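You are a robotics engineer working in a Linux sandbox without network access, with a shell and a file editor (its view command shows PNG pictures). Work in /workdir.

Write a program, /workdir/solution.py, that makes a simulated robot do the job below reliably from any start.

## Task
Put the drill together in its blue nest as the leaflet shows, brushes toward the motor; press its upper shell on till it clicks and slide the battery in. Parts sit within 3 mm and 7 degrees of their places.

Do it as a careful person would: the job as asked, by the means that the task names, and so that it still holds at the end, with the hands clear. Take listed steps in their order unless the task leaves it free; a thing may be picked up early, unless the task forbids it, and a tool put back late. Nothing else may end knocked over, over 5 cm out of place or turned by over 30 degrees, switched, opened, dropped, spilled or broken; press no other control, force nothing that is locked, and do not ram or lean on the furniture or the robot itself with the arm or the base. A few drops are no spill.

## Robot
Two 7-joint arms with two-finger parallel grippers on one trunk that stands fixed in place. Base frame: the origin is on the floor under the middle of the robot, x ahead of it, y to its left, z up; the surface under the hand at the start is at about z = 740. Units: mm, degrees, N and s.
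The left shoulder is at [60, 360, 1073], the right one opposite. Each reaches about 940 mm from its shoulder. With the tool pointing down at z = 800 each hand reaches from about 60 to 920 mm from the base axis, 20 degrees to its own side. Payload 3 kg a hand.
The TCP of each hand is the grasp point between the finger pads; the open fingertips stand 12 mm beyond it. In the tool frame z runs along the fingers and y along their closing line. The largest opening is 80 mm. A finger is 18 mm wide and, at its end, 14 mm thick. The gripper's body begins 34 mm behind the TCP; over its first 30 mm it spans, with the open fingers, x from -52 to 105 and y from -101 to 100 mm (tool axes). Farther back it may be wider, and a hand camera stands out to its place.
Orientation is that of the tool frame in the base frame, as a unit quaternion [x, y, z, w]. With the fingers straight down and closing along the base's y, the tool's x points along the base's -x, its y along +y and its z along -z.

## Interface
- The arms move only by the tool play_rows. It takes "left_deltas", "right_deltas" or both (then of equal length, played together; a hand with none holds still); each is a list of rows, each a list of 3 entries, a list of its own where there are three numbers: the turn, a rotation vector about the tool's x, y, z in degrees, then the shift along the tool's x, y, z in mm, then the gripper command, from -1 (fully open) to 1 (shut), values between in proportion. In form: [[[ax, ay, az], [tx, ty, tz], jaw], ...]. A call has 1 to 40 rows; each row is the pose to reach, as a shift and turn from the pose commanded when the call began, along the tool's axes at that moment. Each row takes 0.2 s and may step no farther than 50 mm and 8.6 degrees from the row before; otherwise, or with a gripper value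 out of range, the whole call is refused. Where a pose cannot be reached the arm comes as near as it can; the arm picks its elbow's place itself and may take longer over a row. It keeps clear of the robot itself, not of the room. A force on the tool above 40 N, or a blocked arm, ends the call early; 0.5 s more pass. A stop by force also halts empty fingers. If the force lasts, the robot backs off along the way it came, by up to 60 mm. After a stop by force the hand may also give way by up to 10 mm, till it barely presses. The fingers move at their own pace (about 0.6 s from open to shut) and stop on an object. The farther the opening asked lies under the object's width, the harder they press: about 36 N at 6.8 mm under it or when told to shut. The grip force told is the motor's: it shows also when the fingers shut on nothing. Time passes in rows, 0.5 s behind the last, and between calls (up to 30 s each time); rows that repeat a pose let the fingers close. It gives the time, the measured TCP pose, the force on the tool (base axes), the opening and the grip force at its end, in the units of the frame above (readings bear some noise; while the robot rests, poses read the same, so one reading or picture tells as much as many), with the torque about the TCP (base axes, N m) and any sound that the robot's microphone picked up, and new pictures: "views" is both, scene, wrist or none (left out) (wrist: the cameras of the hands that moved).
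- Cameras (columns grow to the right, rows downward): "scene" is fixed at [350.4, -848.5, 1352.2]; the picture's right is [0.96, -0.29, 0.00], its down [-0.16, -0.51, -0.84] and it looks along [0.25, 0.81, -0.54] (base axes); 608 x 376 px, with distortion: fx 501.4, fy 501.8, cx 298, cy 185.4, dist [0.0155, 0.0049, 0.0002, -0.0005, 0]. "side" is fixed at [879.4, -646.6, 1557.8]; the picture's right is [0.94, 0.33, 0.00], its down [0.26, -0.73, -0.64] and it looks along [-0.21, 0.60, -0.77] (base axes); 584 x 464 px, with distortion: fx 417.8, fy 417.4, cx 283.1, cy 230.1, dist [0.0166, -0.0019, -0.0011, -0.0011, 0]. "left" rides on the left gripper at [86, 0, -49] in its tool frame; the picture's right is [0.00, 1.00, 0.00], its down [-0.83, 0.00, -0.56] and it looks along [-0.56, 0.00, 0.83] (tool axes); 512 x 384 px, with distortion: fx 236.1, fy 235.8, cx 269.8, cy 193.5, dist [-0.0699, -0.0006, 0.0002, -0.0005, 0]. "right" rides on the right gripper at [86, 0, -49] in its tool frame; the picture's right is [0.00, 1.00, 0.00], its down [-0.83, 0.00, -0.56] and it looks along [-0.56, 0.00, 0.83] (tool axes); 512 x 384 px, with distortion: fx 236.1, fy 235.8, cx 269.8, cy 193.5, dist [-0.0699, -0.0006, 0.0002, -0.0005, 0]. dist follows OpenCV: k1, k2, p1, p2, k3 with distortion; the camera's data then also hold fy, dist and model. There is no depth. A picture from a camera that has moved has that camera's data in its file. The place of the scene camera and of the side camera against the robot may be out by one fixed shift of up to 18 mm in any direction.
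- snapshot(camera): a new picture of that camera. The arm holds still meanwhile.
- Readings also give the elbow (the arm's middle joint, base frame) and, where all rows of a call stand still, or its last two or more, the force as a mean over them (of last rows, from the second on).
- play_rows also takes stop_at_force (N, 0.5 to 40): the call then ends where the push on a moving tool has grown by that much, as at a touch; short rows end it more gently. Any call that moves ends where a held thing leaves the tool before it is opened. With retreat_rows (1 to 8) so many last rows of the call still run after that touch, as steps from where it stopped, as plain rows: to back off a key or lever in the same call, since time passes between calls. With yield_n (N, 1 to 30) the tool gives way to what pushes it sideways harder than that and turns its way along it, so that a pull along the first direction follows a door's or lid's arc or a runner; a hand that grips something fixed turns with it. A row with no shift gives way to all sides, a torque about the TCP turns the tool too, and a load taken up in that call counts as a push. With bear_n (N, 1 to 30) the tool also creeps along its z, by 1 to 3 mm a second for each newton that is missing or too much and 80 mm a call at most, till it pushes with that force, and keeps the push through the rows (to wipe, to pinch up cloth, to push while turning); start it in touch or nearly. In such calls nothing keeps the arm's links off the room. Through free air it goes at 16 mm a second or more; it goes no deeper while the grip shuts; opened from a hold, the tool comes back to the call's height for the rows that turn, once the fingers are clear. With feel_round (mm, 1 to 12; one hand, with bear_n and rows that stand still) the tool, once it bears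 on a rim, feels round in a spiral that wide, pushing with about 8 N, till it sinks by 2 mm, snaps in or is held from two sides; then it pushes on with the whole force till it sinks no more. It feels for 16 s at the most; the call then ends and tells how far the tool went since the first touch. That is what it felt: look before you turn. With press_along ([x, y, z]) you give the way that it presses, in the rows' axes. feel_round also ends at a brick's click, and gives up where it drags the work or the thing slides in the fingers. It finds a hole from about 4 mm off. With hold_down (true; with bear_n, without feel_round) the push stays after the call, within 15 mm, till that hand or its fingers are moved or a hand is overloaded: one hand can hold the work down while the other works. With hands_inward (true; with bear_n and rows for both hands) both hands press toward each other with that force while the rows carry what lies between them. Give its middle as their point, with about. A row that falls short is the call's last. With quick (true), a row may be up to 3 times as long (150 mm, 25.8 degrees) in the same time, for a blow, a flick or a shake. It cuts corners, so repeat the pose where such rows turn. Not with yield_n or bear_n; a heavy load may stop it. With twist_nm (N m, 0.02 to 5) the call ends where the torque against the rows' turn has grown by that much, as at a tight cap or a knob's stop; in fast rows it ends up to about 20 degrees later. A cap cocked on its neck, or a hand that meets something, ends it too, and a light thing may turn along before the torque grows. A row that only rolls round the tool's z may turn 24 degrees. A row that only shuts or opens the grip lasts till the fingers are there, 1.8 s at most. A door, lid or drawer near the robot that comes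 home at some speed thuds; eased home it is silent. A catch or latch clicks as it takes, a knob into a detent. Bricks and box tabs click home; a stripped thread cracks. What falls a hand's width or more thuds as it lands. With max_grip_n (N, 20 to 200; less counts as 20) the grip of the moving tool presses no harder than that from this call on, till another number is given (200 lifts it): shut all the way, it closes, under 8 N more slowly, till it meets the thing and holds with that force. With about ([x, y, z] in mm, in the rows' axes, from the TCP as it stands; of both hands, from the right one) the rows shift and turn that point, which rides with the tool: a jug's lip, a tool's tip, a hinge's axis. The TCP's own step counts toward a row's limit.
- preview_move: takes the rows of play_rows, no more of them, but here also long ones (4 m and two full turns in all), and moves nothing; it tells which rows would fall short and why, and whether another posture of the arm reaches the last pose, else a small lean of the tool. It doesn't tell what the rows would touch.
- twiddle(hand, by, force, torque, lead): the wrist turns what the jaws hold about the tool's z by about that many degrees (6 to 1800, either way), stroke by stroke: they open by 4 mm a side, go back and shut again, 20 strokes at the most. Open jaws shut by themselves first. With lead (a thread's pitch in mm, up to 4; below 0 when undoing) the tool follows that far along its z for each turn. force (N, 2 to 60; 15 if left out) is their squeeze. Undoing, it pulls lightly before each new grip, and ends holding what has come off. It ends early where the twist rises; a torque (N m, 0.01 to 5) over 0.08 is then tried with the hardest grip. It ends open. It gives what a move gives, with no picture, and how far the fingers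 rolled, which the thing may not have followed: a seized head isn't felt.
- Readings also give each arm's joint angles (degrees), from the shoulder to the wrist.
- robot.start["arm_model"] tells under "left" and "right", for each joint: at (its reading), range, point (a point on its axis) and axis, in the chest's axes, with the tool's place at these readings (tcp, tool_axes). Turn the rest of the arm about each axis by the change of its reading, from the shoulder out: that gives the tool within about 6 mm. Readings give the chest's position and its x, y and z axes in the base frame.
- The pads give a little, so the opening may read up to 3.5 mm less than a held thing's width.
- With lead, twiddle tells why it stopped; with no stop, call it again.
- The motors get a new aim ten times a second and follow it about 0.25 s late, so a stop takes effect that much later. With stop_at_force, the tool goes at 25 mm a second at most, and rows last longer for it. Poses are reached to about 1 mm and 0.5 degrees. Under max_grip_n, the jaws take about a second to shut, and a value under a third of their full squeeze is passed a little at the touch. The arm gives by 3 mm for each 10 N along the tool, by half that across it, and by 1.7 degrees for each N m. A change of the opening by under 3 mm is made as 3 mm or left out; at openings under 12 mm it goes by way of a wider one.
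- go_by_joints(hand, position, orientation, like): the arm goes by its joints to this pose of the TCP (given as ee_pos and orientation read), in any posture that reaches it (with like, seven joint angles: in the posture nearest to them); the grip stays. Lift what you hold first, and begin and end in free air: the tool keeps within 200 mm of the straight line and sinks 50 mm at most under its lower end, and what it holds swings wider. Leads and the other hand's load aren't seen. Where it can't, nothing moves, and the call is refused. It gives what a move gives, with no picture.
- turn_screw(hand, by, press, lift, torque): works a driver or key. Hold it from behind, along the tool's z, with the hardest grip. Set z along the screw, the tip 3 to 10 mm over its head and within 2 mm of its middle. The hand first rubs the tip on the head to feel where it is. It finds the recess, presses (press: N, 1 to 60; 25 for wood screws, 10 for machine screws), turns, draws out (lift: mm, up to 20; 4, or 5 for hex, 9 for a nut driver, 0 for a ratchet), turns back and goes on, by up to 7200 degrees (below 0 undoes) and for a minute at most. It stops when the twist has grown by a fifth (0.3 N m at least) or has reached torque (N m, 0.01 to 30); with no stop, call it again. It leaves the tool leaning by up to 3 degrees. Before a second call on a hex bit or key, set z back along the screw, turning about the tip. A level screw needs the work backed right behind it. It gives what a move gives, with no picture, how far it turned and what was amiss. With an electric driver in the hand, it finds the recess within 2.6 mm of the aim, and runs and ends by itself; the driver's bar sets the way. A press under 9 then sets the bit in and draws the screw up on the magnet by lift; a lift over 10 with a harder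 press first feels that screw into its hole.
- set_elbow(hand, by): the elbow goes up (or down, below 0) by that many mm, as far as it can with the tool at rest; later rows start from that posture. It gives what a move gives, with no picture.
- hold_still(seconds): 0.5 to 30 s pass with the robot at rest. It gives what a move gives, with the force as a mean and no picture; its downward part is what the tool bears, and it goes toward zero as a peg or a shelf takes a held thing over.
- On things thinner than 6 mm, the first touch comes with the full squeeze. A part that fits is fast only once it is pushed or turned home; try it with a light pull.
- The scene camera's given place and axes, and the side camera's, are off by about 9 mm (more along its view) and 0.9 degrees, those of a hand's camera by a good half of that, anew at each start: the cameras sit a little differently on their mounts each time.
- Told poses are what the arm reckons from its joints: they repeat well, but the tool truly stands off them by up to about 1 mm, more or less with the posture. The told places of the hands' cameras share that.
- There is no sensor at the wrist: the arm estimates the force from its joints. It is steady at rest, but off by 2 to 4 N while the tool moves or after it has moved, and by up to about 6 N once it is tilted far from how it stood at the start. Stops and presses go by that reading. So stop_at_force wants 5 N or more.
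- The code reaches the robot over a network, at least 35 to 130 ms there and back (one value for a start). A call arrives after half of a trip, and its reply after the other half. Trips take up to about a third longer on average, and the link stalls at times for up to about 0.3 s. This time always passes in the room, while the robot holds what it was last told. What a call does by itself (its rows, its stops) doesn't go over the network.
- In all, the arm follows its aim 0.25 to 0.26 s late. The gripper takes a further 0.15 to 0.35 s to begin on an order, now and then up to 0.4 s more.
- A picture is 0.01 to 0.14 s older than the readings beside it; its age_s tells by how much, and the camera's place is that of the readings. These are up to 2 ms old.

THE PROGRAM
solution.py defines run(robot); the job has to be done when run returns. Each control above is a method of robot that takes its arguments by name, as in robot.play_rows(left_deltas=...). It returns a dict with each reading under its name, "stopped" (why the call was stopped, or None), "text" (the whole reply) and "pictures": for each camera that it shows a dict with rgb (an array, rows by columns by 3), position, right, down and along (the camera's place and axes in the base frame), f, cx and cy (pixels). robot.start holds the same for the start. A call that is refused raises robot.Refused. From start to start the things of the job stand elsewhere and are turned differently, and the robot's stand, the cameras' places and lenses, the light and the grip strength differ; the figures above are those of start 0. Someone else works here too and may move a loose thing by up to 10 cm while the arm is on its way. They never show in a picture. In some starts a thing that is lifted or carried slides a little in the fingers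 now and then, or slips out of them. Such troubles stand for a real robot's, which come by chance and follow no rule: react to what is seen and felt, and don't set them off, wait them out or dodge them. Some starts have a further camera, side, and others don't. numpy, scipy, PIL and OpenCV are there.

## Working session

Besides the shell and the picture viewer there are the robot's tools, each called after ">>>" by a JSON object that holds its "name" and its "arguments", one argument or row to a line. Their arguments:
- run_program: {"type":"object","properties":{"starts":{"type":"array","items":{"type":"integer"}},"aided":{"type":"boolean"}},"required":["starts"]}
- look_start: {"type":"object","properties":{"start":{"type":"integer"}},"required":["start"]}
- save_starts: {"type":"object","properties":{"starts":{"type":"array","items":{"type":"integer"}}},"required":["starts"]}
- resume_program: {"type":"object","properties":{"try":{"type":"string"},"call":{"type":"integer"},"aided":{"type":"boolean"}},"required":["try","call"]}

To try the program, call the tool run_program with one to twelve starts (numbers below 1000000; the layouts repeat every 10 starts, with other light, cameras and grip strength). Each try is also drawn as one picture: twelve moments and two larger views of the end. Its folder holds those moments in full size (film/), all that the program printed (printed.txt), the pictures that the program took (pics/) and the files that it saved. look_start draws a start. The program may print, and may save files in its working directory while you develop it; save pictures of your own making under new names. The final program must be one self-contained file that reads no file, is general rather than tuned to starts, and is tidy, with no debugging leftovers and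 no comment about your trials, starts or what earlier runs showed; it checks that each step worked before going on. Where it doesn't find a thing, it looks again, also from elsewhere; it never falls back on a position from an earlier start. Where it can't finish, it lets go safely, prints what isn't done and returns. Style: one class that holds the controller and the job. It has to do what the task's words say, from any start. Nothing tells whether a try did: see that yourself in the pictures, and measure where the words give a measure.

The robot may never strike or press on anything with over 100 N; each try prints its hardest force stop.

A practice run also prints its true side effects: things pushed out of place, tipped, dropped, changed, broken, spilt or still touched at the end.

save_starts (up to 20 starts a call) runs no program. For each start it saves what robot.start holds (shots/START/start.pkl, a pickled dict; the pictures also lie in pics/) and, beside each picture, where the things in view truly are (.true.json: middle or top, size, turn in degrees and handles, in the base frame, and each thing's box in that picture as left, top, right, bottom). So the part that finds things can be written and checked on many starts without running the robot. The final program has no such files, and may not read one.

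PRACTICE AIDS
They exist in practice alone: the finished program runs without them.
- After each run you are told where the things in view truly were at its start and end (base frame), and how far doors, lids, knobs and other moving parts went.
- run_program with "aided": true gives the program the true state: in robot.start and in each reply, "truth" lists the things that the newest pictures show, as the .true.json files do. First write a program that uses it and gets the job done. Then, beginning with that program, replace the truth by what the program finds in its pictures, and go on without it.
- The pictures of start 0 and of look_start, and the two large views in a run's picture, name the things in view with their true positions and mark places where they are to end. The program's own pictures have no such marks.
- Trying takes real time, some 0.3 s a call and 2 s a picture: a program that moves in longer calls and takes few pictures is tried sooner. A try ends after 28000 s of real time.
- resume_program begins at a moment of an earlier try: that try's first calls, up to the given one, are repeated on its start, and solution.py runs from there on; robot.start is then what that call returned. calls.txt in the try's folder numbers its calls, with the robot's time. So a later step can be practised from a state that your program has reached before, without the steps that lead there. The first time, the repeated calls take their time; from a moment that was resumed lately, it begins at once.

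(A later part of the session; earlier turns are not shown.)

```bash
cd /workdir; wc -l src/*.py; ls dev; ls runs | tail -20
```

```text
  235 src/a_geom.py
  206 src/b_models.py
  178 src/c_vision.py
  261 src/d_search.py
  863 src/e_job.py
 1743 total
X.pkl
ba.py
base.py
base2.py
build.py
cal8.pkl
cam.py
cases.py
collect8.py
crop.py
d_search_v4.txt
dims.pkl
e_job_v2.txt
e_job_v3.txt
e_job_v4.txt
edge.py
fitparts.py
lay.py
leaf.py
lib.py
log.py
lower.pkl
models0.py
replay.py
rv.py
sheet.py
shellcams.pkl
t1.py
t10.py
t11.py
t12.py
t13.py
t14.py
t15.py
t16.py
t17.py
t18.py
t19.py
t2.py
t20.py
t21.py
t22.py
t23.py
t3.py
t4.py
t5.py
t6.py
t7.py
t8.py
t9.py
tiles.py
tr.sh
wrap.py
017_start0
018_start0
019_start0
019_start1
019_start3
020_start6
021_start6
022_start1
023_start1
024_start4
024_start5
024_start6
024_start7
024_start8
024_start9
025_start10
025_start12
025_start15
025_start17
025_start19
```

```bash
cd /workdir; cat src/a_geom.py src/b_models.py
```

```text
"""Assemble the cordless drill in its nest.

Every part is a small model of convex solids. The hand cameras find the parts by
fitting these models to their pictures; the same models serve to plan free grips.
Lengths are in mm, angles in degrees, poses are 4 x 4 matrices.
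"""
from itertools import islice, product
from types import SimpleNamespace as Record

import cv2
import numpy as np
from scipy.spatial import ConvexHull
from scipy.spatial.transform import Rotation

TABLE = 740.0


# ---------------------------------------------------------------- poses

def pose(position=(0, 0, 0), yaw=0.0, tilt=0.0, roll=0.0):
    frame = np.eye(4)
    frame[:3, :3] = Rotation.from_euler("ZYX", [yaw, tilt, roll], degrees=True).as_matrix()
    frame[:3, 3] = position
    return frame


def nudge(step):
    """The pose of a shift and a rotation vector, given as six numbers."""
    frame = np.eye(4)
    frame[:3, :3] = Rotation.from_rotvec(np.array(step[3:], float), degrees=True).as_matrix()
    frame[:3, 3] = step[:3]
    return frame


def raised(frame, height):
    return pose((0, 0, height)) @ frame


def pivot(point, **angles):
    """A turn about a point."""
    return pose(point, **angles) @ pose(np.negative(point))


def six(frame):
    return np.r_[frame[:3, 3], Rotation.from_matrix(frame[:3, :3]).as_rotvec(degrees=True)]


def inverse(frame):
    return np.linalg.inv(frame)


def apply(frame, points):
    return np.asarray(points) @ frame[:3, :3].T + frame[:3, 3]


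def heading(frame):
    return np.degrees(np.arctan2(frame[1, 0], frame[0, 0]))


def wrap(angle):
    return (angle + 180) % 360 - 180


def length(vectors):
    return np.linalg.norm(vectors, axis=-1)


def unit(vectors):
    return vectors / (length(vectors)[..., None] + 1e-9)


def dot(a, b):
    return (a * b).sum(-1)


# ---------------------------------------------------------------- solids

def span(limits):
    return (-limits, limits) if np.isscalar(limits) else limits


def block(material, x, y, z, bevel=0.0, foot=0.0, corner=0.0):
    """A box with bevelled top and foot edges; with a corner radius they are rounded instead."""
    (x0, x1), (y0, y1), (z0, z1) = sorted(span(x)), sorted(span(y)), z
    arc = np.linspace(0, np.pi / 2, 5 if corner else 2)
    levels = [(z + way * size * (1 - np.sin(a)), size * (1 - np.cos(a)))
              for z, way, size in ((z0, 1, foot), (z1, -1, bevel)) for a in (arc if size else arc[:1])]
    points = []
    for (height, inset), (cx, sx), (cy, sy) in product(levels, ((x0, -1), (x1, 1)), ((y0, -1), (y1, 1))):
        radius = max(corner - inset, 0)
        for a in arc if corner else arc[:1]:
            points.append([cx - sx * (inset + radius - radius * np.cos(a)),
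                           cy - sy * (inset + radius - radius * np.sin(a)), height])
    return material, np.array(points, float)


def drum(material, frame, *profile):
    """A body turned about the x axis of the frame, from (x, radius) pairs."""
    turns = np.arange(24) * np.pi / 12
    points = [[x, r * np.cos(a), r * np.sin(a)] for x, r in profile for a in turns]
    return material, apply(frame, points)


def placed(frame, solids):
    return [(material, apply(frame, points)) for material, points in solids]


def face_samples(triangles, step):
    """Evenly strewn points on triangles, and the triangle of each."""
    areas = length(np.cross(triangles[:, 1] - triangles[:, 0], triangles[:, 2] - triangles[:, 0])) / 2
    count = max(4, int(areas.sum() / step ** 2))
    order = np.arange(count) + 0.5
    owner = np.searchsorted(np.cumsum(areas), order / count * areas.sum())
    a, b = np.sqrt(order * 0.7548777 % 1), order * 0.5698403 % 1
    shares = np.stack([1 - a, a * (1 - b), a * b], 1)
    return (triangles[owner] * shares[..., None]).sum(1), owner, areas.sum() / count


def shape(solids, step=1.5):
    """Planes, edge samples and face samples of a union of convex solids."""
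    planes, spheres, edges, faces = [], [], [], []
    for material, points in solids:
        hull = ConvexHull(points)
        centre = (points.min(0) + points.max(0)) / 2
        spheres.append([*centre, length(points - centre).max()])
        planes.append(np.unique(hull.equations.round(5) + 0.0, axis=0))
        normals = hull.equations[:, :3]
        for i, k in product(range(len(normals)), range(3)):
            j = hull.neighbors[i, k]
            a, b = points[np.delete(hull.simplices[i], k)]
            size = length(b - a)
            if j > i and normals[i] @ normals[j] < 0.9999 and size > 0.4 * step:
                count = max(1, round(size / step))
                edges += [np.r_[a + (b - a) * (n + 0.5) / count, (b - a) / size, normals[i], normals[j], size / count]
                          for n in range(count)]
        spots, owner, area = face_samples(points[hull.simplices], 1.4 * step)
        faces.append(np.c_[spots, normals[owner], np.full((len(spots), 2), [area, MATERIAL[material]])])
    corners = np.concatenate([points for _, points in solids])
    counts = np.array([len(p) for p in planes])
    body = Record(planes=np.concatenate(planes), count=counts, first=np.cumsum(counts) - counts,
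                  spheres=np.array(spheres), solids=[points for _, points in solids],
                  material=np.array([MATERIAL[material] for material, _ in solids]),
                  corners=corners[ConvexHull(corners).vertices], low=corners.min(0), high=corners.max(0),
                  templates={})
    body.middle = (body.low + body.high) / 2
    body.radius = length(corners - body.middle).max()
    edges, faces = np.array(edges), np.concatenate(faces)
    body.edges = edges[clearance(body, edges[:, :3]) > -0.02]
    body.faces = faces[clearance(body, faces[:, :3] + 0.02 * faces[:, 3:6]) > 0]
    body.points = np.r_[body.edges[:, :3], body.faces[:, :3]]
    return body


def clearance(body, points):
    """How far points (in its frame) lie outside a shape, at least; negative inside."""
    heights = points @ body.planes[:, :3].T + body.planes[:, 3]
    return np.maximum.reduceat(heights, body.first, axis=1).min(1)


def toppled(body, down):
    """The direction, in its frame, that points down once a shape has fallen toward down and lies still."""
    planes = ConvexHull(body.corners).equations
    depths = -(planes[:, :3] @ np.average(body.faces[:, :3], 0, body.faces[:, 6]) + planes[:, 3])
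    for _ in range(5):
        down = planes[(planes[:, :3] @ down / depths).argmax(), :3]
    return down


def levelling(down):
    """The least turn that makes a direction point straight down."""
    return Rotation.align_vectors([[0, 0, -1]], [down])[0].as_matrix()


def centred(body, place, turn):
    frame = np.eye(4)
    frame[:3, :3], frame[:3, 3] = turn, place - turn @ body.middle
    return frame


def standing(body, spot, turn):
    """The pose of a shape that rests on a surface with its middle over a spot."""
    frame = centred(body, spot, turn)
    return raised(frame, spot[2] - apply(frame, body.corners)[:, 2].min())


def thing(body, frame):
    return Record(shape=body, pose=frame, lost=False)


def middle(item):
    return apply(item.pose, item.shape.middle)


def summit(item):
    return apply(item.pose, item.shape.corners)[:, 2].max()


def distance(item, others, most):
    """How far a thing stays from others, at least; no more than most is told."""
    back = inverse(item.pose)
    for other in others:
        if clearance(item.shape, apply(back, middle(other)[None])).item() < other.shape.radius + most:
            most = min(most, clearance(item.shape, apply(back @ other.pose, other.shape.points)).min())
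    return most


def cast(scene, eye, targets):
    """First hits of the rays from eye to targets: share of the way, material and normal."""
    rays = targets - eye
    ways = unit(rays)
    share = np.full(len(rays), np.inf)
    material, normal = np.full(len(rays), -1), np.zeros_like(rays)
    for item in scene:
        body, turn = item.shape, item.pose[:3, :3]
        origin = (eye - item.pose[:3, 3]) @ turn
        spheres = body.spheres[:, :3] - origin
        least = np.sqrt(np.maximum(dot(spheres, spheres) - body.spheres[:, 3] ** 2, 0))
        ray, solid = np.nonzero(ways @ (turn @ spheres.T) >= np.where(least > 0, least, -np.inf))
        if not len(ray):
            continue
        counts = body.count[solid]
        first = np.cumsum(counts) - counts
        plane = np.arange(counts.sum()) + np.repeat(body.first[solid] - first, counts)
        slope = np.einsum("ij,ij->i", np.repeat((rays @ turn)[ray], counts, 0), body.planes[plane, :3])
        meet = -(body.planes[:, :3] @ origin + body.planes[:, 3])[plane] / np.where(slope == 0, 1e-9, slope)
        entries = np.where(slope < 0, meet, -1)
        enter = np.maximum.reduceat(entries, first)
        face = np.maximum.reduceat(plane * (entries == np.repeat(enter, counts)), first)
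        hits = np.flatnonzero((enter > 0) & (enter < share[ray])
                              & (enter < np.minimum.reduceat(np.where(slope < 0, 1e9, meet), first)))
        hits = hits[np.argsort(-enter[hits])]
        share[ray[hits]], material[ray[hits]] = enter[hits], body.material[solid[hits]]
        normal[ray[hits]] = body.planes[face[hits], :3] @ turn.T
    return share, material, normal


# ---------------------------------------------------------------- models

# Colour of each material against the table's, and how much darker its upright faces are.
PALETTE = {
    "table": (0.94, 0.94, 0.94, 0.2), "paper": (1.12, 1.12, 1.1, 0.1), "plate": (0.4, 0.5, 0.65, 0.2),
    "rim": (0.62, 0.55, 0.76, 0.6), "floor": (0.3, 0.26, 0.36, 0.2), "purple": (0.74, 0.66, 0.88, 0.35),
    "black": (0.3, 0.3, 0.3, 0.3), "steel": (0.78, 0.78, 0.78, 0.33), "grey": (0.8, 0.8, 0.83, 0.4),
    "white": (1.2, 1.2, 1.2, 0.4), "cream": (1.1, 1.08, 1.02, 0.4), "brown": (0.4, 0.34, 0.27, 0.2),
    "lens": (1.05, 1.0, 0.75, 0.2), "yellow": (1.1, 0.95, 0.34, 0.4), "brass": (0.8, 0.64, 0.31, 0.25),
    "gold": (0.83, 0.68, 0.37, 0.25), "orange": (1.1, 0.76, 0.33, 0.35), "copper": (0.67, 0.34, 0.14, 0.25),
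    "red": (0.95, 0.31, 0.28, 0.4), "green": (0.34, 0.58, 0.39, 0.4), "blue": (0.38, 0.47, 0.78, 0.35),
}
MATERIAL = {name: index for index, name in enumerate(PALETTE)}
COLOURS = np.array(list(PALETTE.values()))

# The shell's frame lies on the table under the middle of the barrel, x toward the filter.
HANDLE = pose((4, 0, 0), 10)
RIM = 30.0
SIDES = (-1, 1)


def wall(x, y, top=RIM):
    return [block("rim", x, y, (9, top))]


def pocket(x, y, a, b, top):
    return [solid for s in SIDES for solid in
            wall((x + s * a, x + s * (a - 1.1)), (y - b, y + b), top)
            + wall((x - a + 1.1, x + a - 1.1), (y + s * b, y + s * (b - 1.1)), top)]


def bend(x, y, first, last):
    return [("rim", np.array([(x + r * np.cos(a), y + r * np.sin(a), z) for r, n in ((7, 5), (4, 2))
                              for a in np.radians(np.linspace(first, last, n)) for z in (12, RIM)]))]


def notched(*stations):
    """Stretches of wall between stations with their heights: full and notched by turns."""
    return [(pair, 19.2 if i % 2 else RIM) for i, pair in enumerate(zip(stations, stations[1:]))]


def lower_shell():
    barrel = [block("floor", 68, 25, (6, 9))] + wall((67.9, 70.9), 21) + wall((36, 63.9), (-28, -25))
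    barrel += pocket(61.8, 0, 5.5, 17.5, 26.6)
    for x, top in notched(-63.9, -50, -32, 63.9):
        barrel += wall(x, (25, 28), top)
    for x, top in notched(-63.9, -59, -43, -19):
        barrel += wall(x, (-28, -25), top)
    handle = [block("floor", 22, (-149, -20), (6, 9.05))]
    for y, top in notched(-30, -32.4, -42.4, -52.4, -64.4, -144.2):
        handle += wall((-25, -22), y, top)
    for y, top in notched(-38, -127.8, -143):
        handle += wall((22, 25), y, top)
    for y, a, b in ((-58.4, 15.5, 15.5), (-81.9, 9, 9), (-97.15, 15.5, 6.76), (-109.85, 15.5, 7)):
        handle += pocket(0, y, a, b, 23.4)
    for s in SIDES:
        barrel += wall((-70.9, -67.9), (16.5 * s, 21 * s)) + pocket(40.9, 15.5 * s, 8.5, 8, 25.4)
        barrel += bend(63.9, 21 * s, 0, 90 * s) + bend(-63.9, 21 * s, 180, 180 - 90 * s)
        for x, y in ((-20.6, 22.85), (-2.6, 20.3), (23.4, 20.3)):
            barrel += wall((x - 1.6, x + 1.6), (y * s, 25 * s), RIM - 0.05)
        handle += bend(18 * s, -144.2, 90 * s - 90, 3 * s - 90)
    body = shape(barrel + placed(HANDLE, handle), 3)
    body.edges = body.edges[(body.edges[:, [8, 11]].max(1) > 0.9) & (body.edges[:, 2] > 15)]
    return body


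def upper_shell():
    vents = [block("black", (x - 1.1, x + 1.1), 11.8, (20, 24.1)) for x in (36, 42, 48, 54)]
    handle = [block("purple", 24.9, (-151, 0), (0, 23.98), 11.3, corner=7),
              block("black", 10.9, (-137.9, -49.4), (20, 24.1), corner=10.8)]
    return [block("purple", 70.8, 27.9, (0, 24), 11.3, corner=7),
            block("black", (-52, -2.1), 9.9, (20, 24.1))] + vents + placed(HANDLE, handle)


def wall_part(material, half, outer):
    """A part whose flanges straddle the shell's wall; its y points out of the shell."""
    return [block(material, half, (-4.35, outer), (0.4, 21), 1.3)] + [
        block(material, half + 2.9, (1.95 * s, 4.3 * s), (0.4, 9.6)) for s in SIDES]


def motor():
    axis = pose((0, 0, 18.1))
    return [drum("steel", axis, (-21.3, 16.8), (-20.3, 17.8), (19.9, 17.8), (20.9, 16.8)),
            drum("black", axis, (-9.1, 17.9), (8.7, 17.9)), drum("steel", axis, (-23.7, 3.7), (-19, 3.7)),
            drum("copper", axis, (19, 14.9), (21, 14.9)), drum("copper", axis, (20, 6.6), (35.3, 6.6)),
            drum("steel", axis, (36.5, 8.3), (43.8, 8.3))]


def gear_unit():
    axis = pose((0, 0, 20.7))
    return [drum("steel", axis, (13.9, 17.1), (18, 20.6), (59.9, 20.6), (60.9, 19.6)),
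            drum("steel", axis, (-5, 16.1), (18, 16.1)), drum("black", axis, (55, 5.5), (61, 5.5)),
            drum("black", axis, (-20.1, 19.1), (-19.1, 20.1), (1, 20.1), (2, 19.1)),
            drum("black", axis, (-25, 15), (-15, 15)),
            drum("black", axis, (-52.8, 15.7), (-49.8, 18.7), (-21.8, 18.7)),
            drum("steel", axis, (-56, 9), (-52.3, 14)), drum("steel", axis, (-62.6, 3), (-55, 4))]


def kind(name, solids, seats, grips, symmetry=360, axis=None, topples=True, grey_top=False, sags=False,
         entry=0.0, back=None):
    """A sort of part. A grip is (x, y, z of the TCP, closing direction, width, weight against it).

    It looks the same after a turn by symmetry about its z, and after any turn about its axis.
    With grey_top, only the colour of an end tells its top from its foot; one that sags leans out of its place.
    The hand brings it from back, if given, else from above, to entry over its seat.
    """
    body = shape(solids)
    if body.radius > 40:
        body = shape(solids, 3)
    ways = np.array([(1, 0, 0), (0, 1, 0), (-1, 0, 0), (0, -1, 0), (0, 0, 1)] * topples, float)
    back = back or (0, 0, max(RIM + 5 - seats[0][2, 3] - entry, 14))
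    return Record(name=name, shape=body, seats=seats, grips=grips, symmetry=symmetry, axis=axis, grey_top=grey_top,
                  sags=sags, downs=[np.array([0, 0, -1.0])] + [toppled(body, way) for way in ways],
                  entry=pose((0, 0, entry)), back=np.array(back, float))


def kinds():
    """The parts in the leaflet's order; seats are poses in the shell's frame."""
    upright = pose(tilt=-90)
    return [
        kind("brush holder",
             [block("brass", 6, 5.5, (0, 24), 0.6, 1), block("black", 2.8, (0, 7.7), (8.3, 15.9)),
              block("black", 2.9, (-0.9, 5.1), (20, 24.1))],
             [pose((40.9, 15.5 * s, 18), 90 + 90 * s) for s in SIDES],
             [(0, 0, 26, 0, 12, 0), (0, 0, 28.5, 90, 11, 3)], grey_top=True),
        kind("dust filter",
             [block("cream", 3.5, 15, (0, 26), 0.8, 1)]
             + [block("brown", 3.55, (y - 1.85, y + 1.85), (4.2, 21.8)) for y in range(-10, 11, 5)],
             [pose((61.8, 0, 17))], [(0, 0, 27, 90, 30, 0), (0, 0, 29.5, 0, 7, 2)], 180, grey_top=True),
        kind("reversing lever", wall_part("yellow", 4.45, 11.3),
             [HANDLE @ pose((-23.5, -37.4, 19.2), 90)],
             [(0, 3.5, 23.8, 0, 9, 0), (0, 3.5, 23.8, 90, 15.6, 1)], sags=True),
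        kind("work light",
             wall_part("white", 7.5, 6.4) + [drum("lens", pose((0, 0, 12), 90), (5, 4.5), (6.9, 4.5))],
             [pose((-51, -26.5, 19.2), 180)], [(0, 1, 23.8, 90, 11, 0), (0, 1, 23.8, 0, 15, 1)]),
        kind("speed slide",
             wall_part("red", 8.5, 6.4) + [block("red", (x - 0.5, x + 0.5), (5, 7), (6, 18)) for x in (-4, 0, 4)],
             [pose((-41, 26.5, 19.2))], [(0, 1, 23.8, 90, 11, 0), (0, 1, 23.8, 0, 17, 1)]),
        kind("belt clip", wall_part("steel", 7, 7.4) + [block("steel", (-29.8, 6.8), (5.6, 7.5), (7.2, 19.6))],
             [HANDLE @ pose((23.5, -135.4, 19.2), -90)],
             [(0, 1.5, 23.8, 90, 12, 0), (0, -4.5, 23.8, 0, 14, 3)], sags=True),
        kind("motor", motor(), [pose((11, 0, 11.9))], [(0, 0, 27, 90, 36, 0), (10, 0, 21, 0, 67.5, 3)],
             axis=(1, 0, 0), topples=False, entry=3.7),
        kind("gear unit", gear_unit(), [pose((-75.3, 0, 9.3))], [(-10, 0, 23.2, 90, 40, 0), (-35, 0, 23.2, 90, 37.4, 3)],
             axis=(1, 0, 0), topples=False),
        kind("terminal block",
             [block("grey", 13, 4.5, (0, 30), 1, 1)]
             + [block("gold", (4.55 * s, 9.45 * s), 4.6, (12.2, 30.05)) for s in SIDES],
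             [HANDLE @ pose((0, -109.85, 14.4))], [(0, 0, 30, 90, 9, 0), (0, 0, 30, 0, 26, 1)], 180),
        kind("control board",
             [block("green", 13, 4.2, (0, 32), 0.7, 1)]
             + [block(material, (2.65 * s, 9.35 * s), 4.35, z) for s in SIDES
                for material, z in (("black", (13, 24.6)), ("steel", (24.6, 29.3)))],
             [HANDLE @ pose((0, -97.15, 14))], [(0, 3.5, 30.5, 0, 26, 0), (0, 0, 30.5, 90, 8.6, 1)], 180),
        kind("capacitor",
             [drum("blue", upright, (0, 6.45), (29.4, 6.45), (30, 5.85)),
              drum("steel", upright, (28, 5.15), (30.1, 5.15))],
             [HANDLE @ pose((0, -81.9, 14.4))], [(0, 1.5, 30.3, 0, 13, 0)], 15, axis=(0, 0, 1), grey_top=True),
        kind("trigger switch",
             [block("black", 12.95, 12.95, (0, 32), 0.6, 1.2), block("orange", (-28, -12), 5.55, (10.7, 21.5)),
              block("orange", (-36.9, -27), 12.9, (8.1, 24.9))],
             [HANDLE @ pose((0, -58.4, 14))], [(0, 0, 37.6, 0, 26, 1), (0, 0, 30.5, 90, 26, 0)]),
        kind("upper shell", upper_shell(), [pose((0, 0, RIM))],
             [(*apply(HANDLE, (0, -85, 14.5)), 10, 50, 0), (-36, 0, 14.5, 90, 56, 3)], topples=False),
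        kind("battery",
             [block("orange", 24.8, (-35.1, 0), (0, 48), 5, 5, 5.1), block("black", 16.9, (-2, 31.5), (9.2, 39.1)),
              block("black", 16.8, (-27.5, -7.9), (45, 48.1))]
             + [block("gold", (3.85 * s, 10.1 * s), (18.4, 27.7), (35, 39.2)) for s in SIDES],
             [HANDLE @ pose((0, -151.5, 6))], [(0, -17.5, 32, 0, 50, 0)], entry=0.6, back=(0, -35, 0)),
    ]


def nest_plate():
    """The blue plate with its label and chuck rest, in the shell's frame."""
    return shape([block("plate", (-143.6, 86.4), (-189.5, 43.5), (0, 6)),
                  block("paper", (-126.9, -42.9), (-148, -123.8), (5, 6.5)),
                  block("paper", (-125.7, -111.7), 12, (5, 11))], 5)


def nest_sketch():
    """Plate and shell as they look from afar."""
    return shape([block("plate", (-143.6, 86.4), (-189.5, 43.5), (0, 6)), block("rim", 70.8, 27.9, (6, RIM))]
                 + placed(HANDLE, [block("rim", 24.9, (-151, 0), (6, RIM - 0.05))]), 5)


def leaflet():
    """A tent card; its x runs from the foot of the printed face to the back."""
    return shape([("paper", np.array([(x, 212 * s, z) for s in SIDES
                                      for x, z in ((0, 0), (0, 7), (185, 268), (195, 0))], float))], 6)


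CARD_FACE = pose((0, 0, 7), tilt=-56)


def hand_parts():
    """In the tool's frame: the gripper's body with its camera, and the finger on the side of +y."""
    body = [("white", np.array([(a * x, b * 101, z) for x, z in ((21, -34), (33, -64), (33, -115))
                                for a in SIDES for b in SIDES], float)),
            block("black", (-54, 0), 20, (-88, -43)), block("black", (0, 80), 12, (-88, -56)),
            block("black", (72, 109), 20, (-88, -44)), block("white", 46, 92, (-165, -110)),
            block("white", 70, 70, (-290, -165))]
    knuckle = np.array([(9 * s, y, z) for s in SIDES for y, z in
                        ((0, 0), (14, 0), (0, -36), (27, -22), (27, -36))], float)
    return shape(body, 8), shape([block("black", 9, (0, 14), (-6, 11.5)), ("white", knuckle)], 3)
```

```bash
cd /workdir; cat src/c_vision.py src/d_search.py
```

```text
# ---------------------------------------------------------------- pictures

def table_colour(rgb, guess):
    """The colour of the table in a picture, or the guess if little of it shows."""
    spots = rgb[:2 * len(rgb) // 3:4, ::4].reshape(-1, 3) + 1.0
    tint, usual = np.log(spots[:, ::2] / spots[:, 1:2]), np.log(guess[::2] / guess[1])
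    for radius in (0.15, 0.08, 0.05):
        plain = (length(tint - usual) < radius) & (spots[:, 1] > 70)
        if plain.mean() < 0.25:
            return guess
        usual = np.median(tint[plain], axis=0)
    return np.percentile(spots[plain, 1], 70) * np.exp([usual[0], 0, usual[1]])


def camera_pose(picture):
    axes = Rotation.from_matrix(np.array([picture["right"], picture["down"], picture["along"]]).T)
    return nudge(np.r_[picture["position"], axes.as_rotvec(degrees=True)])


def straighten(picture, white):
    """A picture without lens distortion, coloured against white, with its valid pixels."""
    rows, columns = picture["rgb"].shape[:2]
    lens = np.array([[picture["f"], 0, picture["cx"]], [0, picture.get("fy", picture["f"]), picture["cy"]], [0, 0, 1]])
    wide = lens + [[0, 0, 40], [0, 0, 24], [0, 0, 0]]
    source, _ = cv2.initUndistortRectifyMap(lens, np.array(picture.get("dist", np.zeros(5)), float), None, wide,
                                            (columns + 80, rows + 24), cv2.CV_32FC2)
    image = cv2.remap((picture["rgb"] / white).astype(np.float32), source, None, cv2.INTER_CUBIC, None,
                      cv2.BORDER_REPLICATE)
    valid = np.pad(((source > 3) & (source < (columns - 4, rows - 4))).all(2)[1:-1, 1:-1], 1)
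    return Record(image=np.maximum(image, 0), valid=valid, focal=wide[[0, 1], [0, 1]], centre=wide[:2, 2])


def project(view, points):
    local = (points - view.pose[:3, 3]) @ view.pose[:3, :3]
    return local[..., :2] / np.maximum(local[..., 2:], 1e-3) * view.focal + view.centre


def rays(view, pixels):
    return np.c_[(pixels - view.centre) / view.focal, np.ones(len(pixels))] @ view.pose[:3, :3].T


def sample(image, pixels):
    """Interpolated picture values at a two-dimensional array of pixels."""
    return cv2.remap(image, pixels.astype(np.float32), None, cv2.INTER_LINEAR, borderMode=cv2.BORDER_REPLICATE)


def flat_index(view, pixels):
    """Index of the nearest pixel; what lies outside falls on the invalid border."""
    rows, columns = view.valid.shape
    return (np.clip(pixels[..., 1] + 0.5, 0, rows - 1).astype(np.int32) * columns
            + np.clip(pixels[..., 0] + 0.5, 0, columns - 1).astype(np.int32))


def in_frame(view, pixels):
    return view.valid.ravel()[flat_index(view, pixels)]


def shaded(material, normal):
    return COLOURS[material, :3] * (1 - COLOURS[material, 3:4] * (1 - normal[:, 2:]))


def outline(item, eye, scene, crease=0.5):
    """The edge samples of a thing that show from eye, with the colour step expected across each."""
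    edges = item.shape.edges
    towards = apply(inverse(item.pose), eye) - edges[:, :3]
    one, two = dot(towards, edges[:, 6:9]) > 0, dot(towards, edges[:, 9:12]) > 0
    edges = edges[(one != two) | (one & (dot(edges[:, 6:9], edges[:, 9:12]) < crease))]
    points, along = apply(item.pose, edges[:, :3]), edges[:, 3:6] @ item.pose[:3, :3].T
    depth = length(points - eye)
    shows = cast(scene, eye, points)[0] > 1 - 0.3 / depth
    points, along, depth, size = points[shows], along[shows], depth[shows], edges[shows, 12]
    across = unit(np.cross(points - eye, along))
    (share_a, material_a, normal_a), (share_b, material_b, normal_b) = (
        cast(scene, eye, points + side * across) for side in (0.35, -0.35))
    alike = material_a == material_b
    flush = alike & (dot(normal_a, normal_b) > crease) & (
        abs(np.minimum(share_a, 9) - np.minimum(share_b, 9)) * depth < 2.5)
    step = shaded(material_a, normal_a) - shaded(material_b, normal_b)
    step[(material_a < 0) | (material_b < 0) | (length(step) < 0.45)] = 0
    size = size * length(np.cross(unit(points - eye), along))
    return Record(points=points[~flush], across=across[~flush], step=unit(step[~flush]), size=size[~flush])


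def profiles(item, view, scene, reach):
    """Edge strength along the normal of each shown edge sample, in half pixels out to reach."""
    edge = outline(item, view.pose[:3, 3], scene)
    pixels = project(view, edge.points)
    keep = in_frame(view, pixels)
    if not keep.any():
        return None
    points, pixels, step = edge.points[keep], pixels[keep], edge.step[keep]
    slopes = np.stack([project(view, points + 0.1 * axis) - pixels for axis in np.eye(3)], -1) * 10
    along = np.cross(edge.across[keep], unit(points - view.pose[:3, 3]))
    tangent = unit(dot(slopes, along[:, None]))
    normal = tangent[:, ::-1] * [1, -1]
    normal *= np.sign(dot(normal, dot(slopes, edge.across[keep][:, None])))[:, None]
    offsets = np.arange(-reach - 1, reach + 1.1, 0.5)
    line = pixels[:, None] + offsets[:, None] * normal[:, None]
    colours = sum(sample(view.image, line + k * tangent[:, None]) for k in (-1, 0, 1)) / 3
    change = (colours[:, 2:] - colours[:, :-2]) / (colours[:, 2:] + colours[:, :-2] + 0.5).mean(2, keepdims=True)
    strength = np.where(step.any(1)[:, None], np.maximum(dot(change, step[:, None]), 0), length(change))
    gradient = (slopes * normal[..., None]).sum(1)
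    return Record(points=points, gradient=gradient, strength=strength, offsets=offsets[1:-1],
                  size=edge.size[keep] * length(gradient))


def peaks(profile):
    """Offset in pixels of the best edge on each profile, and how much it is to be trusted."""
    strength, offsets = profile.strength, profile.offsets
    before, here, after = strength[:, :-2], strength[:, 1:-1], strength[:, 2:]
    merit = here * ((here >= before) & (here > after)) * np.exp(-0.5 * (offsets[1:-1] / offsets[-2]) ** 2)
    rows, best = np.arange(len(merit)), merit.argmax(1)
    a, b, c = before[rows, best], here[rows, best], after[rows, best]
    offset = offsets[1:-1][best] + 0.25 * np.clip((c - a) / np.maximum(2 * b - a - c, 1e-9), -1, 1)
    trust = np.clip((merit.max(1) - 0.02) / 0.08, 0, 1)
    return offset, trust * np.minimum(profile.size, 3) / 3


def levers(profile, frame):
    """Pixel shift of each edge sample for each of the six small motions of a frame."""
    gradient = profile.gradient @ frame[:3, :3]
    return np.c_[gradient, np.radians(np.cross(apply(inverse(frame), profile.points), gradient))]


def solve(rows, offsets, trust, stiffness, strain, scale):
    """Robust least squares step under a prior, and its covariance."""
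    step = np.zeros(rows.shape[1])
    for widen in (3, 2, 1, 1, 1):
        weight = trust / (1 + ((offsets - rows @ step) / (scale * widen)) ** 2) / 0.5 ** 2
        normal = (rows.T * weight) @ rows + np.diag(stiffness)
        step = np.linalg.solve(normal, rows.T @ (weight * offsets) - stiffness * strain)
    return step, np.linalg.inv(normal)


def refine(item, views, scene, freedom, reaches=(4, 2.5, 1.5, 1.5)):
    """Fit a thing's pose to the edges in views; freedom is the prior's spread along its own axes.

    Returns the share of its outline that lies on picture edges, and the pose's spread.
    """
    start, stiffness = item.pose, 1 / np.maximum(freedom, 1e-3) ** 2
    support, spread = 0.0, np.array(freedom, float)
    for reach in reaches:
        found = [profiles(item, view, [item] + scene + view.near, reach) for view in views]
        found = [profile for profile in found if profile]
        if not found:
            break
        rows = np.concatenate([levers(profile, item.pose) for profile in found])
        offsets, trust = np.concatenate([peaks(profile) for profile in found], axis=1)
        step, covariance = solve(rows, offsets, trust, stiffness, six(inverse(start) @ item.pose), reach / 4)
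        item.pose = item.pose @ nudge(step)
        whole = sum(np.minimum(profile.size, 3).sum() / 3 for profile in found)
        support = trust @ (abs(offsets - rows @ step) < 0.8) / whole
        spread = np.sqrt(np.diag(covariance))
    return support, spread


def calibrate(views, camera, nest, scene):
    """Fit a camera's pose on its tool together with the poses of shell and plate; returns the first."""
    shell, plate = nest
    start, stiffness = camera, 1 / np.array([5, 5, 5, 1, 1, 1, 5, 5, 0.01, 0.01, 0.01, 0.5,
                                             0.3, 0.3, 0.01, 0.01, 0.01, 0.1]) ** 2
    for reach in (10, 7, 5, 3, 2, 1.5):
        rows, edges = [], []
        for view, item in product(views, nest):
            view.pose = view.tool @ camera
            profile = profiles(item, view, nest + scene + view.near, reach)
            if profile:
                own = levers(profile, item.pose)
                rows.append(np.c_[-levers(profile, view.pose), own, own * (item is plate)])
                edges.append(peaks(profile))
        strain = np.r_[six(inverse(start) @ camera), np.zeros(6), six(inverse(shell.pose) @ plate.pose)]
        step, _ = solve(np.concatenate(rows), *np.concatenate(edges, 1), stiffness, strain, reach / 4)
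        camera = camera @ nudge(step[:6])
        shell.pose, plate.pose = shell.pose @ nudge(step[6:12]), plate.pose @ nudge(step[6:12] + step[12:])
    for view in views:
        view.pose = view.tool @ camera
    return camera

# ---------------------------------------------------------------- searching

EDGE, RING = -1, -2


def tints(colours):
    """Red and blue against green, and brightness, all as logarithms."""
    logs = np.log(colours + 0.08)
    return np.stack([logs[..., 0] - logs[..., 1], logs[..., 2] - logs[..., 1], logs.mean(-1)], -1)


def likeness(features, material):
    """How usual tints are for a material: its hue is steady, its depth and brightness less so."""
    usual = tints(COLOURS[material, :3] * (1 - COLOURS[material, 3] / 2))
    depth, hue = length(usual[:2]), np.arctan2(usual[1], usual[0])
    spread = np.array([0.035 + 0.28 * depth, 0.03 + 0.03 * depth, 0.38 if material else 0.2])
    scaled = (features - usual.astype(np.float32)) @ (pose(yaw=np.degrees(hue))[:3, :3] / spread).astype(np.float32)
    return np.exp(-0.5 * dot(scaled, scaled)) / spread.prod()


def grown(mask, size=5):
    return cv2.dilate(mask.astype(np.uint8), np.ones((size, size), np.uint8)) > 0


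def silhouettes(view, items):
    """The material and the outline in pixels of each solid of the things."""
    return [(material, cv2.convexHull(np.clip(project(view, apply(item.pose, points)), -5000, 5000).astype(np.int32)))
            for item in items for points, material in zip(item.shape.solids, item.shape.material)]


def painted(view, outlines, filled=True):
    mask = np.zeros(view.valid.shape, np.uint8)
    for _, corners in outlines:
        cv2.drawContours(mask, [corners], 0, 1, cv2.FILLED if filled else 1)
    return grown(mask)


def cover(view, items):
    """The pixels that the things hide."""
    return painted(view, silhouettes(view, items))


def evidence(view, known=(), hidden=()):
    """Maps of a picture for searching. Known things are background; what hidden ones cover is left out.

    An edge is a complex number whose angle is twice that of its normal.
    """
    smooth, outlines = cv2.GaussianBlur(view.image, None, 0.6), silhouettes(view, known)
    features = tints(smooth)
    level = cv2.medianBlur(np.clip(features[::4, ::4, 2] * 100 + 150, 100, 180).astype(np.uint8), 15)
    features[..., 2] -= cv2.resize((level.astype(np.float32) - 150) / 100, view.valid.shape[::-1])
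    usual = likeness(features, MATERIAL["table"]) * grown(~painted(view, outlines), 9)
    for material in {material for material, _ in outlines}:
        mask = painted(view, [solid for solid in outlines if solid[0] == material])
        usual[mask] = np.maximum(usual[mask], likeness(features[mask], material))
    dx, dy = (cv2.Sobel(np.log(smooth + 0.25), cv2.CV_32F, a, 1 - a, scale=1 / 8) for a in (1, 0))
    doubled = ((dx + 1j * dy) ** 2).sum(2)
    size = np.sqrt(abs(doubled))
    strength = np.clip((size - 0.012) / (1.4 * cv2.blur(size, (7, 7)) + 0.015), 0, 1)
    fresh = strength * (~painted(view, outlines, filled=False) | grown(usual < 1))
    return Record(view=view, features=features, usual=usual, odds={}, blurred={},
                  ground=0.85 * usual + 0.05 * likeness(features, MATERIAL["plate"]) + 0.2,
                  edges=doubled / (size ** 2 + 1e-9) * (0.7 * fresh + 0.3 * strength),
                  busy=cv2.blur(np.maximum(fresh, usual < 1), (9, 9)),
                  free=view.valid & ~cover(view, [*hidden, *view.near]))


def odds(maps, material):
    """For each pixel, the log odds of a material against the background."""
    if material not in maps.odds:
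        chance = 0.9 * likeness(maps.features, material) + 0.03 * maps.usual + 0.2
        maps.odds[material] = (np.log(chance / maps.ground) / 5).astype(np.float16).ravel()
    return maps.odds[material]


def blurred(maps, blur):
    if blur not in maps.blurred:
        edges = maps.edges * maps.free
        real, imaginary = (cv2.GaussianBlur(part.copy(), None, blur) for part in (edges.real, edges.imag))
        maps.blurred[blur] = ((real + 1j * imaginary) * np.hypot(1, blur)).astype(np.complex64).ravel()
    return maps.blurred[blur]


def spaced(rows, count, weight):
    """So many of the rows, spread by their weights (column 6), which then sum to weight."""
    chosen = rows[np.searchsorted(np.cumsum(rows[:, 6]), (np.arange(count) + 0.5) / count * rows[:, 6].sum())]
    chosen[:, 6] = weight / count
    return chosen


def template(body, towards):
    """Samples of a shape seen from a direction in its frame: edges, faces and a ring about it.

    Rows hold point, edge direction, weight and material (or EDGE or RING).
    """
    key = tuple(np.round(5 * unit(towards)))
    if key not in body.templates:
        way = unit(np.array(key))
        item, eye = thing(body, np.eye(4)), body.middle + way * (150 + 2 * body.radius)
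        edge = outline(item, eye, [item], 0.8)
        lines = np.c_[edge.points, np.cross(edge.across, way), edge.size, np.full(len(edge.size), EDGE)]
        faces = body.faces[body.faces[:, 3:6] @ way > 0.1]
        faces = faces[::1 + len(faces) // 300]
        faces = faces[cast([item], eye, faces[:, :3])[0] > 0.9999]
        faces[:, 6] *= faces[:, 3:6] @ way
        side = unit(np.cross(way, [0.3, 0.2, 0.1]))
        outward = np.array([side * np.cos(a) + np.cross(way, side) * np.sin(a) for a in np.arange(16) * np.pi / 8])
        ring = body.corners[(outward @ body.corners.T).argmax(1)] + 9 * outward
        body.templates[key] = np.concatenate([spaced(lines, 80, 0.7), spaced(faces, 48, 0.3),
                                              np.c_[ring, outward, np.full((16, 2), [0.5 / 16, RING])]])
    return body.templates[key]


def scores(maps, body, centres, turns, blur=0.5):
    """How well a shape fits a picture, for each place of its middle and each turn."""
    view = maps.view
    eye, axes = view.pose[:3, 3], view.pose[:3, :3]
    stride = 2 if blur > 1 else 1
    rows = np.array([template(body, (eye - centres.mean(0)) @ turn)[::stride] for turn in turns])
    to_camera = turns.transpose(0, 2, 1) @ axes
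    local = (((centres - eye) @ axes).astype(np.float32)[:, None, None]
             + ((rows[..., :3] - body.middle) @ to_camera).astype(np.float32))
    index = flat_index(view, local[..., :2] / np.maximum(local[..., 2:], 1) * view.focal + view.centre)
    mean, along = local.mean(0), rows[..., 3:6] @ to_camera
    tangent = unit(along[..., :2] * mean[..., 2:] - mean[..., :2] * along[..., 2:])
    values = np.empty(index.shape, np.float32)
    for material in np.unique(rows[..., 7]).astype(int):
        mine = rows[..., 7] == material
        if material == EDGE:
            values[:, mine] = -(blurred(maps, blur)[index[:, mine]] * (tangent[mine] @ [1, -1j]) ** 2).real
        elif material == RING:
            values[:, mine] = -maps.busy.ravel()[index[:, mine]]
        else:
            values[:, mine] = odds(maps, material)[index[:, mine]]
    return stride * dot(values * maps.free.ravel()[index], rows[..., 6])


def best_maps(atlas, point, count=3):
    """The pictures that show a point best."""
    around = point + 10 * np.r_[np.eye(3), -np.eye(3), np.zeros((3, 3))]
    shown = [maps.free.ravel()[flat_index(maps.view, project(maps.view, around))].mean() for maps in atlas]
    order = np.argsort([length(maps.view.pose[:3, 3] - point) + 300 * (1 - share) for maps, share in zip(atlas, shown)])
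    return [atlas[i] for i in order if shown[i] > 0.4][:count]


def grid(centre, reach, pitch):
    """Points on a level grid about a centre."""
    x, y = (np.arange(-(r // pitch), r // pitch + 1) * pitch for r in np.broadcast_to(reach, 2))
    return centre + np.stack(np.broadcast_arrays(x[:, None], y, 0.0), -1).reshape(-1, 3)


def yawed(turn, angles):
    return np.array([pose(yaw=angle)[:3, :3] @ turn for angle in angles])


def matches(body, atlas, centres, turns, pitch):
    """The fair matches of a coarse search, as (score, place, turn)."""
    seen = busy = 0
    for maps in atlas:
        index = flat_index(maps.view, project(maps.view, centres))
        seen = seen + maps.free.ravel()[index]
        busy = busy + maps.free.ravel()[index] * (maps.busy.ravel()[index] > 0.1)
    centres = centres[(seen > 0) & (busy >= 0.6 * seen * (body.radius < 35))]
    tiles = np.unique(centres[:, :2] // (10 * pitch), axis=0, return_inverse=True)[1].ravel()
    for tile in set(tiles):
        places = centres[tiles == tile]
        chosen = best_maps(atlas, places.mean(0))
        total = sum(scores(maps, body, places, turns,
                           1.5 if length(places[0] - maps.view.pose[:3, 3]) > 45 * pitch else 3) for maps in chosen)
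        if chosen:
            total /= max(len(chosen), min(len(atlas), 2))
            yield from ((total[i, j], places[i], turns[j]) for i, j in zip(*np.nonzero(total > 0.7 * total.max())))


def polish(body, atlas, place, turn, scene, pitch=4.0, sweep=15.0, loose=False):
    """Search finely near a guess and fit the edges; the thing with its score, or None.

    It keeps its height and lean unless it is loose.
    """
    chosen, steps = best_maps(atlas, place), np.linspace(-1, 1, 7)
    if not chosen:
        return None
    shifts = np.array(list(product(steps, steps, steps[::2] if loose else [0])))
    spins = np.array(list(product(steps[::3], repeat=3) if loose else product([0], [0], steps)))
    for share, blur in ((0.8, 1.5), (0.5, 1.0), (0.3, 0.5)) if loose else ((1, 1.0), (1 / 3, 0.5)):
        places = place + 1.5 * pitch * share * shifts
        turns = Rotation.from_rotvec(sweep * share * spins, degrees=True).as_matrix() @ turn
        total = sum(scores(maps, body, places, turns, blur) for maps in chosen)
        i, j = np.unravel_index(total.argmax(), total.shape)
        place, turn = places[i], turns[j]
    item, up = thing(body, centred(body, place, turn)), abs(turn[2])
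    freedom = (2, 2, 2, 6, 6, 6) if loose else np.r_[2 - 1.7 * up, 5 * up]
    refine(item, [maps.view for maps in chosen], scene, freedom, (2.5, 1.5))
    item.score = sum(scores(maps, body, middle(item)[None], item.pose[None, :3, :3]).item()
                     for maps in chosen) / max(len(chosen), min(len(atlas), 2))
    return item


def identify(body, atlas, trials, scene, pitch, count=8, alike=3, loose=False):
    """The best match of a shape, or None; a trial is an array of places for its middle with one of turns.

    So many guesses are polished, no more than alike of them at one place.
    """
    found, guesses = [match for trial in trials for match in matches(body, atlas, *trial, pitch)], []
    for _, place, turn in sorted(found, key=lambda match: -match[0]):
        rivals = [other for spot, other in guesses if length(place - spot) < max(3 * pitch, body.radius)]
        if len(rivals) < alike and all(np.trace(turn.T @ other) < 2.4 for other in rivals):
            guesses.append((place, turn))
        if len(guesses) == count:
            break
    items = [polish(body, atlas, place, turn, scene, pitch, loose=loose) for place, turn in guesses]
    return max(filter(None, items), key=lambda item: item.score, default=None)


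def head_down(item, views, scene):
    """Whether the grey end of a thing, which is its top, shows where its foot was thought to be."""
    total = 0.0
    for view, side in product(views, SIDES):
        points = apply(item.pose, grid(np.array([0, 0, (1 + side) * item.shape.middle[2]]), 2.5, 1.25))
        eye, pixels = view.pose[:3, 3], project(view, points)
        facing = side * item.pose[:3, 2] @ unit(eye - points[0])
        if facing > 0.25 and in_frame(view, pixels).all() and cast(scene + view.near, eye, points)[0].min() > 0.99:
            colours = sample(view.image, pixels[None])[0] + 0.01
            total += side * facing * (np.percentile(1 - colours.min(1) / colours.max(1), 25) - 0.34)
    return total > 0


def unrolled(item, axis):
    """The pose of a round thing, turned about its axis till its y is level."""
    turns = item.pose[:3, :3] @ Rotation.from_rotvec(np.outer(range(360), axis), degrees=True).as_matrix()
    return centred(item.shape, middle(item), turns[(turns[:, 2] @ (1, 0, 1)).argmax()])


def sphere(count):
    """Directions strewn evenly all round."""
    z, around = np.linspace(-1, 1, count), 2.39996 * np.arange(count)
    return np.c_[np.sqrt(1 - z ** 2) * np.cos(around), np.sqrt(1 - z ** 2) * np.sin(around), z]


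def card_scores(atlas, feet, yaw):
    """How well a card's white margin stands out against what lies beyond, for places of its foot."""
    pairs = [[(2.5, y, 0), (-4, y, 0)] for y in range(-200, 201, 20)]
    pairs += [[(x, 207 * s, 0), (x, 214 * s, 0)] for x in range(5, 80, 8) for s in SIDES]
    points, total = feet[:, None, None] + apply(pose(yaw=yaw) @ CARD_FACE, pairs), 0
    for maps in atlas:
        index = flat_index(maps.view, project(maps.view, points))
        margin, beyond = np.moveaxis(maps.features[..., 2].ravel()[index], 2, 0)
        total += (np.clip(5 * (margin - beyond), -1, 1) * (margin > -0.15) * maps.free.ravel()[index].all(2)).mean(1)
    return total


def find_card(atlas, foot, reach):
    """The pose of a tent card with the middle of its foot within reach of a guess, or None."""
    yaw = 0
    for area, sweep in (((100, 0), 12), ((6, reach), 0), ((6, 6), 3)):
        feet, yaws = grid(foot, area, 2), yaw + np.arange(-sweep, sweep + 1)
        total = np.array([card_scores(atlas, feet, angle) for angle in yaws])
        i, j = np.unravel_index(total.argmax(), total.shape)
        yaw, foot = yaws[i], feet[j]
    return pose(foot, yaw) if total.max() > 0.5 else None
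```

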